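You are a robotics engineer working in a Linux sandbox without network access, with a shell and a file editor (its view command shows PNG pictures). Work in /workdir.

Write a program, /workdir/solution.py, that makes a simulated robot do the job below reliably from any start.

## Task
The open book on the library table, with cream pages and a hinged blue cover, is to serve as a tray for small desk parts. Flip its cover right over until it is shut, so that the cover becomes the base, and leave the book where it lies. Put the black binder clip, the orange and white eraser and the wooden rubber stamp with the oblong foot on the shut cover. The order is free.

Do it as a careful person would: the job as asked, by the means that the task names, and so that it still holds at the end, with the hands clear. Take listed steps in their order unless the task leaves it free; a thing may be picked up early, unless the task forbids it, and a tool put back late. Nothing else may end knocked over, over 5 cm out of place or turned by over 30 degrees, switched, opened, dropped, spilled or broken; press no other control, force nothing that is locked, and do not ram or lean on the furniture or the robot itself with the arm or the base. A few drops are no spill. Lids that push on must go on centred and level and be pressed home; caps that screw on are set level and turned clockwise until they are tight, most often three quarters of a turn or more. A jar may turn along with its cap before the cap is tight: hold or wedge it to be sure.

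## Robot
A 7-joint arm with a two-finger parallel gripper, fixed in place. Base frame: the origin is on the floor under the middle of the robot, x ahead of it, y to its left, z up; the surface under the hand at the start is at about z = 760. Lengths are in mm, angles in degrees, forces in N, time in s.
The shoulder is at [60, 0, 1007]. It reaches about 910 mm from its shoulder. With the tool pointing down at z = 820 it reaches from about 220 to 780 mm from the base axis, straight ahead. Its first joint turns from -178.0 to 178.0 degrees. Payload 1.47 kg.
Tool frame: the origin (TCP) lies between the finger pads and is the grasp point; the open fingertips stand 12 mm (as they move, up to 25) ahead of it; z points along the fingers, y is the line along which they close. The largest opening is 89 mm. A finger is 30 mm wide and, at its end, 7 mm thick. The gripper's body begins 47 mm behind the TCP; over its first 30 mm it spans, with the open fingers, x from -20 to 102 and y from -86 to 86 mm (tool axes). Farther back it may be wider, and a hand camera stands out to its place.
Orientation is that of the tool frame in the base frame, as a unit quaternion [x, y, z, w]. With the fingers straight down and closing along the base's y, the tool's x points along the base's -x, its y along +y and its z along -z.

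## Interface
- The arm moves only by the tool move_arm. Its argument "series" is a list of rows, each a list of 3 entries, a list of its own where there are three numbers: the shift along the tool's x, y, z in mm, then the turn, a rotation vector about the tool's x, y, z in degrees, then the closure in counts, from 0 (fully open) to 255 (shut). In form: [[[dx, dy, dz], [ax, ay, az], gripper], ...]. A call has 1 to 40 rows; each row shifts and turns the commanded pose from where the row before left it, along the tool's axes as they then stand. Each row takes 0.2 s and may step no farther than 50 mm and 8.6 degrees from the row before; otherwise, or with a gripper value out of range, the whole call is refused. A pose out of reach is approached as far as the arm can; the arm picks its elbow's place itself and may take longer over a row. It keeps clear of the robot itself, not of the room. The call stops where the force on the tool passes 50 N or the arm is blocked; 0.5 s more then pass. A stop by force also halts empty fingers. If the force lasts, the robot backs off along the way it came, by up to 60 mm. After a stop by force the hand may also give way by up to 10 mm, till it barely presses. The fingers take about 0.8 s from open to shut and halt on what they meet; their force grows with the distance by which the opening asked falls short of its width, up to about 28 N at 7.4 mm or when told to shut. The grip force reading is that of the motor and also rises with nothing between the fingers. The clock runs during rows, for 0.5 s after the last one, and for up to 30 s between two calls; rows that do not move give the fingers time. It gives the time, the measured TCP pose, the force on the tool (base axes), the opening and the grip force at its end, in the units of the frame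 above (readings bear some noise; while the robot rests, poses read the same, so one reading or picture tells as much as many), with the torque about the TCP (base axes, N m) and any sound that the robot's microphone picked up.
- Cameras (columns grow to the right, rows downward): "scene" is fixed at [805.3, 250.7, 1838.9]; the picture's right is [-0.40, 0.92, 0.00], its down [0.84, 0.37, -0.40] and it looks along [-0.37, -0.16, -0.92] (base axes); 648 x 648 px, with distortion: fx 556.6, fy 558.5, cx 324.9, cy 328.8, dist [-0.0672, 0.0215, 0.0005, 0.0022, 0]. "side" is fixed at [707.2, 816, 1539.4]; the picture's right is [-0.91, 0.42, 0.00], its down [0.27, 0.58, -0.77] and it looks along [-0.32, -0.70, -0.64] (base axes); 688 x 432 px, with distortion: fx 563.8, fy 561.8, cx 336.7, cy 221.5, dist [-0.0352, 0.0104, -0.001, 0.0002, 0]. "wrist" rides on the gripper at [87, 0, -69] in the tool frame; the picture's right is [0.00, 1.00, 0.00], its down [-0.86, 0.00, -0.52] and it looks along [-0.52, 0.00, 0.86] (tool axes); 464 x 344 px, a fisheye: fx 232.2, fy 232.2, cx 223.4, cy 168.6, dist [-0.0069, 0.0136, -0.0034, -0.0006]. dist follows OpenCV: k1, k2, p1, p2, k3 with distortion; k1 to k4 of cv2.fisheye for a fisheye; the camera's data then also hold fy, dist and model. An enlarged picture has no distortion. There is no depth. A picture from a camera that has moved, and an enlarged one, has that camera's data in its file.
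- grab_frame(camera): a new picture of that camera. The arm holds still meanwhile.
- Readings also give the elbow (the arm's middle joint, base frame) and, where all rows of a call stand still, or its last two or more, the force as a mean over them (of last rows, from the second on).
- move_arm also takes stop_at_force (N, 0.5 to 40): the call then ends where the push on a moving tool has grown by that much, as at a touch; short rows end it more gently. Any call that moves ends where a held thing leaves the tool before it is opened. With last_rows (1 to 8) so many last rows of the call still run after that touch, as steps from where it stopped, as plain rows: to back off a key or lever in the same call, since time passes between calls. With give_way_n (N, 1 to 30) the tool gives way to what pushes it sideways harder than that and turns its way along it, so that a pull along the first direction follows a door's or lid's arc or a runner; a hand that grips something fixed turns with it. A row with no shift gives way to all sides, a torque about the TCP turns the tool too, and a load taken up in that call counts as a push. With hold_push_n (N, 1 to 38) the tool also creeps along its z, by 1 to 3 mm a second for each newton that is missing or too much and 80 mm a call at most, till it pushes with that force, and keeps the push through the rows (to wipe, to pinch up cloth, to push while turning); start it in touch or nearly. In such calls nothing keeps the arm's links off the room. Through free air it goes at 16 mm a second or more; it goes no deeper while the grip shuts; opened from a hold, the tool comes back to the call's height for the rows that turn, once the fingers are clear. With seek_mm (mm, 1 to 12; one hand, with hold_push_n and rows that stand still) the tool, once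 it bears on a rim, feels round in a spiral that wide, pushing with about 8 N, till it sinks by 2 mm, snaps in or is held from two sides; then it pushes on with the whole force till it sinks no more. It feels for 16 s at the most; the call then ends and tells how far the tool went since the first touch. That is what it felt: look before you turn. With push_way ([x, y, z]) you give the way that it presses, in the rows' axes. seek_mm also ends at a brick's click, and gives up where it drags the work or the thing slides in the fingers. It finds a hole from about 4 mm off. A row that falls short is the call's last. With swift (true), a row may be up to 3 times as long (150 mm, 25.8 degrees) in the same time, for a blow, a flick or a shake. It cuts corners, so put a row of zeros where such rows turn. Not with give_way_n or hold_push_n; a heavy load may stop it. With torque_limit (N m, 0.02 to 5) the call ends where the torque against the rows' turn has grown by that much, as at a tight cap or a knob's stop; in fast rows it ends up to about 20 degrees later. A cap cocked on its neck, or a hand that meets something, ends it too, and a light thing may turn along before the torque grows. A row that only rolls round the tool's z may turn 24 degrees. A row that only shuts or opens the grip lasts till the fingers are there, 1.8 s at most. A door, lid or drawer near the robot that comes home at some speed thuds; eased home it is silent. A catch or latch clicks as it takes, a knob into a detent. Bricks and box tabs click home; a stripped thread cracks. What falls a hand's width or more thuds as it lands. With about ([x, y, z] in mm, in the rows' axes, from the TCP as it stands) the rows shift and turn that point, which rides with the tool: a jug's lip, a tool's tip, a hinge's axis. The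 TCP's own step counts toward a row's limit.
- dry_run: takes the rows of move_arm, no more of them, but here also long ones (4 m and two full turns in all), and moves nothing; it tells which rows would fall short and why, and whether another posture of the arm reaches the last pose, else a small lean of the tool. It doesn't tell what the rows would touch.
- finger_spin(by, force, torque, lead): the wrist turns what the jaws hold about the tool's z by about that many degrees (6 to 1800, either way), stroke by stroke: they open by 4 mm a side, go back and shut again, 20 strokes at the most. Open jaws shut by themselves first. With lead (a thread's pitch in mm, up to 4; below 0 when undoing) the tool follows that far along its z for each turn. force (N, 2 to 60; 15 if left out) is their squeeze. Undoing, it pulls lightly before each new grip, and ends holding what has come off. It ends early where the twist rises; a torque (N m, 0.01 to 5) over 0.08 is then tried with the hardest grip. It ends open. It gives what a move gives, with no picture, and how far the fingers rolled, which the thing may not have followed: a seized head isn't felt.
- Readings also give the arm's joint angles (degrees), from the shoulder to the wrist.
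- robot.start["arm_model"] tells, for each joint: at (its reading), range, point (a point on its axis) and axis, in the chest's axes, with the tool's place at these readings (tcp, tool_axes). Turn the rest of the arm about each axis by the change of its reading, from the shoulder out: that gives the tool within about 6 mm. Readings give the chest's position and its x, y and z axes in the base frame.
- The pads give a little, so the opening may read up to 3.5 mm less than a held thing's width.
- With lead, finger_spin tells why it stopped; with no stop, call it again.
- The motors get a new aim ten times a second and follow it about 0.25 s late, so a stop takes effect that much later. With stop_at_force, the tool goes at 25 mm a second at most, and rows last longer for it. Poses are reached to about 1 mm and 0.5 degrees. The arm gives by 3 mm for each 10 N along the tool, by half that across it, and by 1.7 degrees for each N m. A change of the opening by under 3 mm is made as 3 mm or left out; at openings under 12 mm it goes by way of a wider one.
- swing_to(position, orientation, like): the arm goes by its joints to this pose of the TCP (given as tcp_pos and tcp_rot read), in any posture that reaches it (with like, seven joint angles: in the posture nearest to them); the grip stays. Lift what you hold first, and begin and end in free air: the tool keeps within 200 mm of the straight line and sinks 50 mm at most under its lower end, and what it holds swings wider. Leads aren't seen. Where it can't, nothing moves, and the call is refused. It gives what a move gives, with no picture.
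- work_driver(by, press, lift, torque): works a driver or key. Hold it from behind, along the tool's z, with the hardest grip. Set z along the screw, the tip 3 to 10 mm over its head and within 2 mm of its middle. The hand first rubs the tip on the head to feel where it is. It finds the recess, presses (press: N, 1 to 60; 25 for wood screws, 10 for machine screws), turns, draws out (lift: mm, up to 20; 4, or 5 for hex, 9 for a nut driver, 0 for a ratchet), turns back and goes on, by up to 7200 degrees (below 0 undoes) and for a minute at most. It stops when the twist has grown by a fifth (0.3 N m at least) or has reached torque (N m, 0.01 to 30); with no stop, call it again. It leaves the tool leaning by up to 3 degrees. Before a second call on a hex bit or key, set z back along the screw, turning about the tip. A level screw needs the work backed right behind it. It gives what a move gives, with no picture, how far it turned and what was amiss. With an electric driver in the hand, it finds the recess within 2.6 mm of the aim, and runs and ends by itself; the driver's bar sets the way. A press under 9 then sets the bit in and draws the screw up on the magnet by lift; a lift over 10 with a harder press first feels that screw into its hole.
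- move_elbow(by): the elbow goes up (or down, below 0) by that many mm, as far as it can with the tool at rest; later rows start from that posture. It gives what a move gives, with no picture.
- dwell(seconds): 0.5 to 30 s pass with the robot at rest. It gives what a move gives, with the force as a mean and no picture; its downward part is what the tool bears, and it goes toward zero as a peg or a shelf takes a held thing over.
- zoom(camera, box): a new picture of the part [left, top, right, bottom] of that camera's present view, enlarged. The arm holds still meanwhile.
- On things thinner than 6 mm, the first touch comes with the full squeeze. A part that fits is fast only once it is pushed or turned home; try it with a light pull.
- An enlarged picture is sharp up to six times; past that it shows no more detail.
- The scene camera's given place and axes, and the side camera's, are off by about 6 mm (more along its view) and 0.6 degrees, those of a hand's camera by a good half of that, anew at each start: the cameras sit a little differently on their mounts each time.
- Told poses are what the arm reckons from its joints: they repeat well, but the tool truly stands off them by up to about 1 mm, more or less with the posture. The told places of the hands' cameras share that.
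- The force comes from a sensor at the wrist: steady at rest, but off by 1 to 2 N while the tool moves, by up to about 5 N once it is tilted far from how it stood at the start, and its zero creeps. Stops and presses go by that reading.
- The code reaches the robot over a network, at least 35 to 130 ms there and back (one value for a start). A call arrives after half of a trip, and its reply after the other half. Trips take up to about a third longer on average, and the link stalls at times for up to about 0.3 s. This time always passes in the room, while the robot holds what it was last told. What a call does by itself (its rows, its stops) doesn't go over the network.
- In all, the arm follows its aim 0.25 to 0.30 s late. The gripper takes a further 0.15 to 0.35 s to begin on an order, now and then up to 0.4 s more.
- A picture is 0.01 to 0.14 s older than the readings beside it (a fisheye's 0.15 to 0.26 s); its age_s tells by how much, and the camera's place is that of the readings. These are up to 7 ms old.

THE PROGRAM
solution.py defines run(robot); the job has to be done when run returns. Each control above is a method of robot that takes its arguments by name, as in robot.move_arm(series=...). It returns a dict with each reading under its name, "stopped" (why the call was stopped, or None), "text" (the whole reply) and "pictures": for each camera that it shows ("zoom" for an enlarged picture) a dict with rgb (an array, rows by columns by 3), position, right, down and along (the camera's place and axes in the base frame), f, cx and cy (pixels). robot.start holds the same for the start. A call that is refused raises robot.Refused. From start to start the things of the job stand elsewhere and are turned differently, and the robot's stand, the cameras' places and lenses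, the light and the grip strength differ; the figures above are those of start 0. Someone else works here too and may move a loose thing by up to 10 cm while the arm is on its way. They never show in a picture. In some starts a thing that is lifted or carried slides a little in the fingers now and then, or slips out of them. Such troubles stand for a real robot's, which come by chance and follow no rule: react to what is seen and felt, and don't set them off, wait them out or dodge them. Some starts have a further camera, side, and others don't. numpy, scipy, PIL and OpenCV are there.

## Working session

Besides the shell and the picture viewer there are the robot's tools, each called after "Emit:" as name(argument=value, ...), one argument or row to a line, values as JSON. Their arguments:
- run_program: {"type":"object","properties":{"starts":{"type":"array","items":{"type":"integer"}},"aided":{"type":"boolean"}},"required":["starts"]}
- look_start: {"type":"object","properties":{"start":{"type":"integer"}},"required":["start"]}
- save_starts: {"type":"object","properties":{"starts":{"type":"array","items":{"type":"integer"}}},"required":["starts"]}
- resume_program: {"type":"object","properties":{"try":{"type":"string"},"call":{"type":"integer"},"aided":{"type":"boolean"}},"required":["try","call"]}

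Start 0 reads:
time_s: 0.0
tcp_pos: [399.1, 234.9, 1188.5]
tcp_rot: [-0.001, 1.0, -0.001, 0.0]
ft_force: [0.0, 0.0, 0.0]
ft_torque: [0.0, 0.0, 0.0]
opening: 88.8
gripper_force: 0.0
joint angles: [36.0, -8.1, -1.1, 89.0, -0.2, 99.2, -145.2]
elbow: [69.0, 5.1, 1303.9]
chest position: [0.1, 0.0, 1007.0]
chest axes: [[1.0, 0.0004, 0.0], [-0.0004, 1.0, 0.0], [0.0, 0.0, 1.0]]
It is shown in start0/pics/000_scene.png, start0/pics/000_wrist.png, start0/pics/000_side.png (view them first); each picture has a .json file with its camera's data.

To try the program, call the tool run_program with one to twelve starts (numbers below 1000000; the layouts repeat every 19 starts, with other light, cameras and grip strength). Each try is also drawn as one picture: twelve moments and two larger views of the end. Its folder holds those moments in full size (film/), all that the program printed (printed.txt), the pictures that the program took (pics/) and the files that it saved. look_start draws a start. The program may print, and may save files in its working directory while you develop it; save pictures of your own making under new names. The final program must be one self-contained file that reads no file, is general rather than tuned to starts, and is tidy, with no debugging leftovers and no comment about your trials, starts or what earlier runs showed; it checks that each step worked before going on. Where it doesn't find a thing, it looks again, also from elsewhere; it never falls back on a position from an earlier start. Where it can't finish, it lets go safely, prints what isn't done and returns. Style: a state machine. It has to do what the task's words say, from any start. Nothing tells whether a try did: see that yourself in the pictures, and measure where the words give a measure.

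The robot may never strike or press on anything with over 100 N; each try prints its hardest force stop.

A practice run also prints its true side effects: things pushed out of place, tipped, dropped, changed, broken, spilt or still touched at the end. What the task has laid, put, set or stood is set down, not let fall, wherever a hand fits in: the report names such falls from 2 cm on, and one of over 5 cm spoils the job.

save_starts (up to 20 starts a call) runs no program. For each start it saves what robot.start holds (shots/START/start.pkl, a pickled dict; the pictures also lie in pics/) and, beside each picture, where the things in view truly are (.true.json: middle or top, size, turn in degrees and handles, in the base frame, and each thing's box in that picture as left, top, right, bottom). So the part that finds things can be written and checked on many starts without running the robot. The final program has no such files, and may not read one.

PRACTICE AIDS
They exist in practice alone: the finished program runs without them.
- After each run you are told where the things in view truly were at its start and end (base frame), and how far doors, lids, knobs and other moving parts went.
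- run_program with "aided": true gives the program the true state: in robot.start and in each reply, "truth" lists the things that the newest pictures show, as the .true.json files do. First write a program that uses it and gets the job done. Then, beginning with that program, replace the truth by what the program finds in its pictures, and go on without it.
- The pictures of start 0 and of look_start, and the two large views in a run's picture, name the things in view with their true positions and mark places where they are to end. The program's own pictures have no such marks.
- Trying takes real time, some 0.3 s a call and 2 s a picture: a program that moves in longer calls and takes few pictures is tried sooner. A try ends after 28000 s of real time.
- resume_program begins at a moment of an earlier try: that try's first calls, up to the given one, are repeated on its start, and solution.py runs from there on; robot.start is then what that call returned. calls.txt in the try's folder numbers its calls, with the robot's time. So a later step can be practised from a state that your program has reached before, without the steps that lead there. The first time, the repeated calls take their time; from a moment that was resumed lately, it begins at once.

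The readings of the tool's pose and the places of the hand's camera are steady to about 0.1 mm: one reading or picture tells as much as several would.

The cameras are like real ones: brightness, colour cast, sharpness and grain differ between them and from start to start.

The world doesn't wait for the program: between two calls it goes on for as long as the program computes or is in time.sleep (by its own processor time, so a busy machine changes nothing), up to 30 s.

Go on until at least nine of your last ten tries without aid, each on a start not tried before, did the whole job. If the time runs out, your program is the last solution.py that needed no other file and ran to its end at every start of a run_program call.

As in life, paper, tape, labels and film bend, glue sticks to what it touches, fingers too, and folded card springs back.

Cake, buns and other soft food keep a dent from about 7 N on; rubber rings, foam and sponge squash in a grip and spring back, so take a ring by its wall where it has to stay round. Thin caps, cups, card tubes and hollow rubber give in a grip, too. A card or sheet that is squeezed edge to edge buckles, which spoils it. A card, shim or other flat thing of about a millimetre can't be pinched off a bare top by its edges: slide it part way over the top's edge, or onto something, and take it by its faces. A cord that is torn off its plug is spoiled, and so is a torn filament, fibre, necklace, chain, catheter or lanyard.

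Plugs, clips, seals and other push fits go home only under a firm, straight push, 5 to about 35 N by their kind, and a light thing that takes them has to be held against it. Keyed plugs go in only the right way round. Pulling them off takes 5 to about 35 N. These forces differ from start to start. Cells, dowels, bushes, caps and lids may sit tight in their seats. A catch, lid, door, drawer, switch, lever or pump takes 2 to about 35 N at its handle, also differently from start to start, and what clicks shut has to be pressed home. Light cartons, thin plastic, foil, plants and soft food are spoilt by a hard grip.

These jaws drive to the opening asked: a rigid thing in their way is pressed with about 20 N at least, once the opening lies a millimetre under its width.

```bash
cd /workdir; ls -laR . | head -50; cat start0/pics/*.json
```

```text
.:
total 16
drwxr-xr-x  4 agent agent 4096 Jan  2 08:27 .
drwxr-xr-x 22 root  root  4096 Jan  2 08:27 ..
drwxr-xr-x  2 agent agent 4096 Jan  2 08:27 pics
drwxr-xr-x  3 agent agent 4096 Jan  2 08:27 start0

./pics:
total 8
drwxr-xr-x 2 agent agent 4096 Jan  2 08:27 .
drwxr-xr-x 4 agent agent 4096 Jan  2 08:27 ..

./start0:
total 12
drwxr-xr-x 3 agent agent 4096 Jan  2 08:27 .
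drwxr-xr-x 4 agent agent 4096 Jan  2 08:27 ..
drwxr-xr-x 2 agent agent 4096 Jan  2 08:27 pics

./start0/pics:
total 1224
drwxr-xr-x 2 agent agent   4096 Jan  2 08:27 .
drwxr-xr-x 3 agent agent   4096 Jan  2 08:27 ..
-rw-r--r-- 1 agent agent    274 Jan  1  1970 000_scene.json
-rw-r--r-- 1 agent agent 582019 Jan  1  1970 000_scene.png
-rw-r--r-- 1 agent agent    274 Jan  1  1970 000_side.json
-rw-r--r-- 1 agent agent 403478 Jan  1  1970 000_side.png
-rw-r--r-- 1 agent agent    273 Jan  1  1970 000_wrist.json
-rw-r--r-- 1 agent agent 239124 Jan  1  1970 000_wrist.png
{"position": [805.3, 250.7, 1838.9], "right": [-0.3984, 0.9172, 0.0], "down": [0.8405, 0.3651, -0.4002], "along": [-0.3671, -0.1595, -0.9164], "f": 556.6, "cx": 324.9, "cy": 328.8, "fy": 558.5, "dist": [-0.0672, 0.0215, 0.0005, 0.0022, 0], "model": "radial", "age_s": 0.107}{"position": [707.2, 816.0, 1539.4], "right": [-0.9097, 0.4152, 0.0], "down": [0.2652, 0.5809, -0.7695], "along": [-0.3195, -0.7001, -0.6386], "f": 563.8, "cx": 336.7, "cy": 221.5, "fy": 561.8, "dist": [-0.0352, 0.0104, -0.001, 0.0002, 0], "model": "radial", "age_s": 0.097}{"position": [312.7, 234.9, 1258.3], "right": [-0.0016, 1.0, -0.0011], "down": [0.8562, 0.0019, 0.5168], "along": [0.5168, -0.0001, -0.8562], "f": 232.2, "cx": 223.4, "cy": 168.6, "fy": 232.2, "dist": [-0.0069, 0.0136, -0.0034, -0.0006], "model": "fisheye", "age_s": 0.195}
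```

View /workdir/start0/pics/000_scene.png

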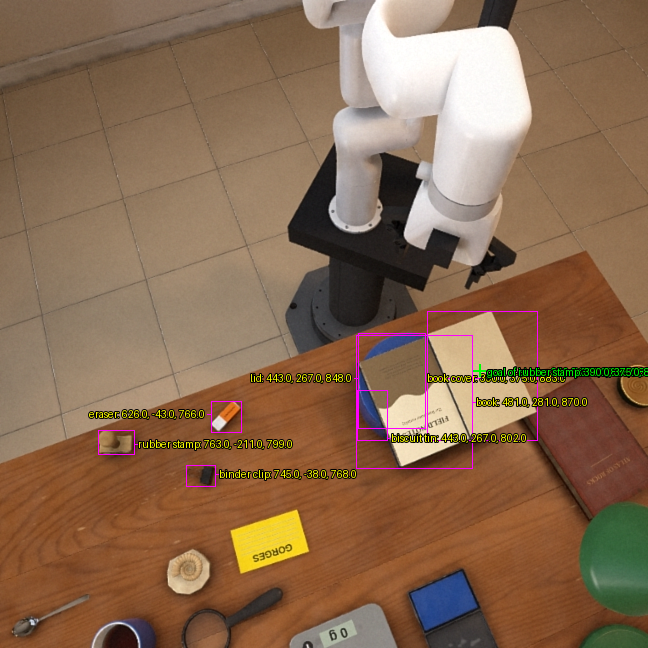

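View /workdir/start0/pics/000_wrist.png

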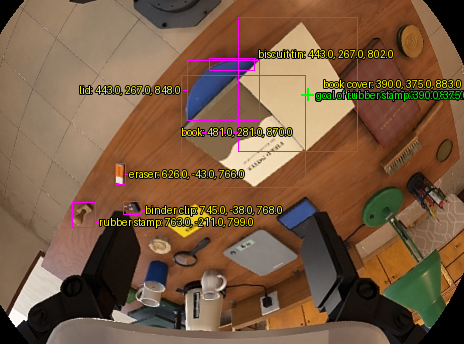

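View /workdir/start0/pics/000_side.png

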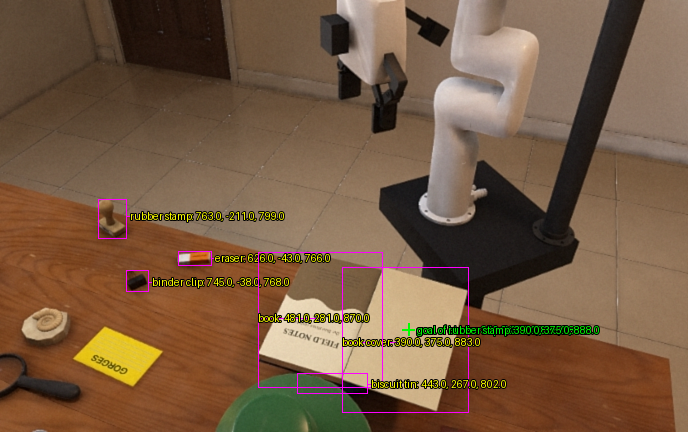

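Emit:
save_starts(
  starts=[0,1,2,3,4,5,6,7,8,9,10,11,12,13,14,15,16,17,18],
)

```text
shots/0: start.pkl, pics/000_scene.true.json, pics/000_wrist.true.json, pics/000_side.true.json
shots/1: start.pkl, pics/000_scene.true.json, pics/000_wrist.true.json, pics/000_side.true.json
shots/2: start.pkl, pics/000_scene.true.json, pics/000_wrist.true.json, pics/000_side.true.json
shots/3: start.pkl, pics/000_scene.true.json, pics/000_wrist.true.json, pics/000_side.true.json
shots/4: start.pkl, pics/000_scene.true.json, pics/000_wrist.true.json, pics/000_side.true.json
shots/5: start.pkl, pics/000_scene.true.json, pics/000_wrist.true.json, pics/000_side.true.json
shots/6: start.pkl, pics/000_scene.true.json, pics/000_wrist.true.json, pics/000_side.true.json
shots/7: start.pkl, pics/000_scene.true.json, pics/000_wrist.true.json, pics/000_side.true.json
shots/8: start.pkl, pics/000_scene.true.json, pics/000_wrist.true.json, pics/000_side.true.json
shots/9: start.pkl, pics/000_scene.true.json, pics/000_wrist.true.json, pics/000_side.true.json
shots/10: start.pkl, pics/000_scene.true.json, pics/000_wrist.true.json, pics/000_side.true.json
shots/11: start.pkl, pics/000_scene.true.json, pics/000_wrist.true.json, pics/000_side.true.json
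shots/12: start.pkl, pics/000_scene.true.json, pics/000_wrist.true.json, pics/000_side.true.json
shots/13: start.pkl, pics/000_scene.true.json, pics/000_wrist.true.json, pics/000_side.true.json
shots/14: start.pkl, pics/000_scene.true.json, pics/000_wrist.true.json, pics/000_side.true.json
shots/15: start.pkl, pics/000_scene.true.json, pics/000_wrist.true.json, pics/000_side.true.json
shots/16: start.pkl, pics/000_scene.true.json, pics/000_wrist.true.json, pics/000_side.true.json
shots/17: start.pkl, pics/000_scene.true.json, pics/000_wrist.true.json, pics/000_side.true.json
shots/18: start.pkl, pics/000_scene.true.json, pics/000_wrist.true.json, pics/000_side.true.json
```

```bash
cd /workdir; ls -R shots | head -40; nproc; free -g; python3 -c "import cv2, numpy, scipy; print(cv2.__version__, numpy.__version__, scipy.__version__)"; pip list 2>/dev/null
```

```text
shots:
0
1
10
11
12
13
14
15
16
17
18
2
3
4
5
6
7
8
9

shots/0:
pics
start.pkl

shots/0/pics:
000_scene.json
000_scene.png
000_scene.true.json
000_side.json
000_side.png
000_side.true.json
000_wrist.json
000_wrist.png
000_wrist.true.json

shots/1:
pics
start.pkl

2
               total        used        free      shared  buff/cache   available
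Mem:               3           0           3           0           0           3
Swap:              0           0           0
4.12.0 2.3.5 1.16.1
```

```bash
cd /workdir; cat shots/0/pics/000_scene.true.json; echo; python3 -c "
import pickle
s=pickle.load(open('shots/0/start.pkl','rb'))
for k,v in s.items():
    if k=='pictures':
        for c,p in v.items(): print(c,{a:(b if a!='rgb' else b.shape) for a,b in p.items()})
    else: print(k,v)
"; ls shots/*/pics | grep -c side.png
```

```text
{"time_s": 0.0, "things": [{"name": "book cover", "centre": [390.0, 375.0, 883.0], "handles": [[343.0, 420.0, 879.0]], "moves": "turns", "axis": [-0.69, -0.7, 0.2], "pivot": [438.0, 328.0, 886.0], "now": 185.0, "shut_open": [0.0, 185.0], "box": [427, 311, 537, 440]}, {"name": "binder clip", "centre": [745.0, -38.0, 768.0], "size": [32.0, 53.0, 17.0], "yaw": -167.0, "tilt": 0, "foot_top_z": [760.0, 777.0], "box": [186, 465, 215, 486]}, {"name": "eraser", "centre": [626.0, -43.0, 766.0], "size": [62.0, 22.0, 12.0], "yaw": -17.0, "tilt": 0, "foot_top_z": [760.0, 772.0], "box": [211, 401, 241, 432]}, {"name": "rubber stamp", "centre": [763.0, -211.0, 799.0], "size": [62.0, 32.0, 78.0], "yaw": 118.0, "tilt": 0, "foot_top_z": [760.0, 838.0], "handles": [[763.0, -211.0, 821.0]], "box": [98, 430, 134, 454]}, {"name": "book", "centre": [481.0, 281.0, 870.0], "size": [135.0, 200.0, 23.0], "yaw": -45.0, "tilt": 12, "foot_top_z": [837.0, 903.0], "box": [356, 335, 472, 468]}, {"name": "lid", "centre": [443.0, 267.0, 848.0], "size": [202.0, 202.0, 34.0], "yaw": -45.0, "tilt": 0, "foot_top_z": [831.0, 865.0], "handles": [[443.0, 267.0, 860.0]], "box": [358, 333, 425, 428]}, {"name": "biscuit tin", "centre": [443.0, 267.0, 802.0], "size": [196.0, 196.0, 85.0], "yaw": -45.0, "tilt": 0, "foot_top_z":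 [760.0, 845.0], "box": [357, 390, 387, 440]}]}
stopped None
text time_s: 0.0
tcp_pos: [399.1, 234.9, 1188.5]
tcp_rot: [-0.001, 1.0, -0.001, 0.0]
ft_force: [0.0, 0.0, 0.0]
ft_torque: [0.0, 0.0, 0.0]
opening: 88.8
gripper_force: 0.0
joint angles: [36.0, -8.1, -1.1, 89.0, -0.2, 99.2, -145.2]
elbow: [69.0, 5.1, 1303.9]
chest position: [0.1, 0.0, 1007.0]
chest axes: [[1.0, 0.0004, 0.0], [-0.0004, 1.0, 0.0], [0.0, 0.0, 1.0]]
time_s 0.0
tcp_pos [399.1, 234.9, 1188.5]
tcp_rot [-0.001, 1.0, -0.001, 0.0]
ft_force [0.0, 0.0, 0.0]
ft_torque [0.0, 0.0, 0.0]
opening 88.8
gripper_force 0.0
joint angles [36.0, -8.1, -1.1, 89.0, -0.2, 99.2, -145.2]
elbow [69.0, 5.1, 1303.9]
chest position [0.1, 0.0, 1007.0]
chest axes [[1.0, 0.0004, 0.0], [-0.0004, 1.0, 0.0], [0.0, 0.0, 1.0]]
scene {'position': array([ 805.3,  250.7, 1838.9]), 'right': array([-0.3984,  0.9172,  0.    ]), 'down': array([ 0.8405,  0.3651, -0.4002]), 'along': array([-0.3671, -0.1595, -0.9164]), 'f': 556.6, 'cx': 324.9, 'cy': 328.8, 'fy': 558.5, 'dist': array([-0.0672,  0.0215,  0.0005,  0.0022,  0.    ]), 'model': 'radial', 'age_s': 0.107, 'rgb': (648, 648, 3)}
wrist {'position': array([ 312.7,  234.9, 1258.3]), 'right': array([-0.0016,  1.    , -0.0011]), 'down': array([0.8562, 0.0019, 0.5168]), 'along': array([ 5.168e-01, -1.000e-04, -8.562e-01]), 'f': 232.2, 'cx': 223.4, 'cy': 168.6, 'fy': 232.2, 'dist': array([-0.0069,  0.0136, -0.0034, -0.0006]), 'model': 'fisheye', 'age_s': 0.195, 'rgb': (344, 464, 3)}
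side {'position': array([ 707.2,  816. , 1539.4]), 'right': array([-0.9097,  0.4152,  0.    ]), 'down': array([ 0.2652,  0.5809, -0.7695]), 'along': array([-0.3195, -0.7001, -0.6386]), 'f': 563.8, 'cx': 336.7, 'cy': 221.5, 'fy': 561.8, 'dist': array([-0.0352,  0.0104, -0.001 ,  0.0002,  0.    ]), 'model': 'radial', 'age_s': 0.097, 'rgb': (432, 688, 3)}
arm_model {'at': [36.0, -8.1, -1.13, 88.99, -0.19, 99.17, -145.2], 'range': [[-175.0, 175.0], [-116.0, 118.0], [-175.0, 175.0], [-3.0, 181.0], [-175.0, 175.0], [-95.0, 178.0], [-175.0, 175.0]], 'point': [[60.0, 0.0, 0.0], [60.0, 0.0, 0.0], [26.6, -24.3, 290.1], [69.3, 5.4, 297.5], [336.8, 191.5, 428.2], [336.8, 191.5, 428.2], [399.2, 234.8, 331.1]], 'axis': [[0.0, 0.0, 1.0], [-0.5877, 0.809, 0.0], [-0.114, -0.0828, 0.99], [-0.5718, 0.8204, 0.0028], [0.8103, 0.5643, 0.1583], [-0.5714, 0.8207, -0.0006], [-0.0005, -0.0011, -1.0]], 'slides': [False, False, False, False, False, False, False], 'tcp': [399.1, 234.7, 181.3], 'tool_axes': [[-1.0, -0.0008, 0.0005], [-0.0008, 1.0, -0.0011], [-0.0005, -0.0011, -1.0]]}
19
```

```bash
cd /workdir; mkdir -p dev; cat > dev/mont.py <<'E'
import sys,cv2,numpy as np
def mont(files,cols,out,scale=1.0,labels=None):
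    ims=[cv2.imread(f) if isinstance(f,str) else f for f in files]
    ims=[cv2.resize(i,None,fx=scale,fy=scale,interpolation=cv2.INTER_AREA if scale<1 else cv2.INTER_CUBIC) for i in ims]
    h=max(i.shape[0] for i in ims);w=max(i.shape[1] for i in ims)
    rows=(len(ims)+cols-1)//cols
    M=np.zeros((rows*h,cols*w,3),np.uint8)
    for k,i in enumerate(ims):
        r,c=divmod(k,cols);M[r*h:r*h+i.shape[0],c*w:c*w+i.shape[1]]=i
        if labels: cv2.putText(M,str(labels[k]),(c*w+5,r*h+22),0,0.7,(0,255,255),2)
    cv2.imwrite(out,M)
E
cd dev; python3 -c "
from mont import *
for j,r in enumerate([range(0,6),range(6,12),range(12,19)]):
    mont([f'../shots/{i}/pics/000_scene.png' for i in r],3 if j<2 else 4,f'm{j}.png',1.0 if j<2 else .75,list(r))
"
```

```text
(no output)
```

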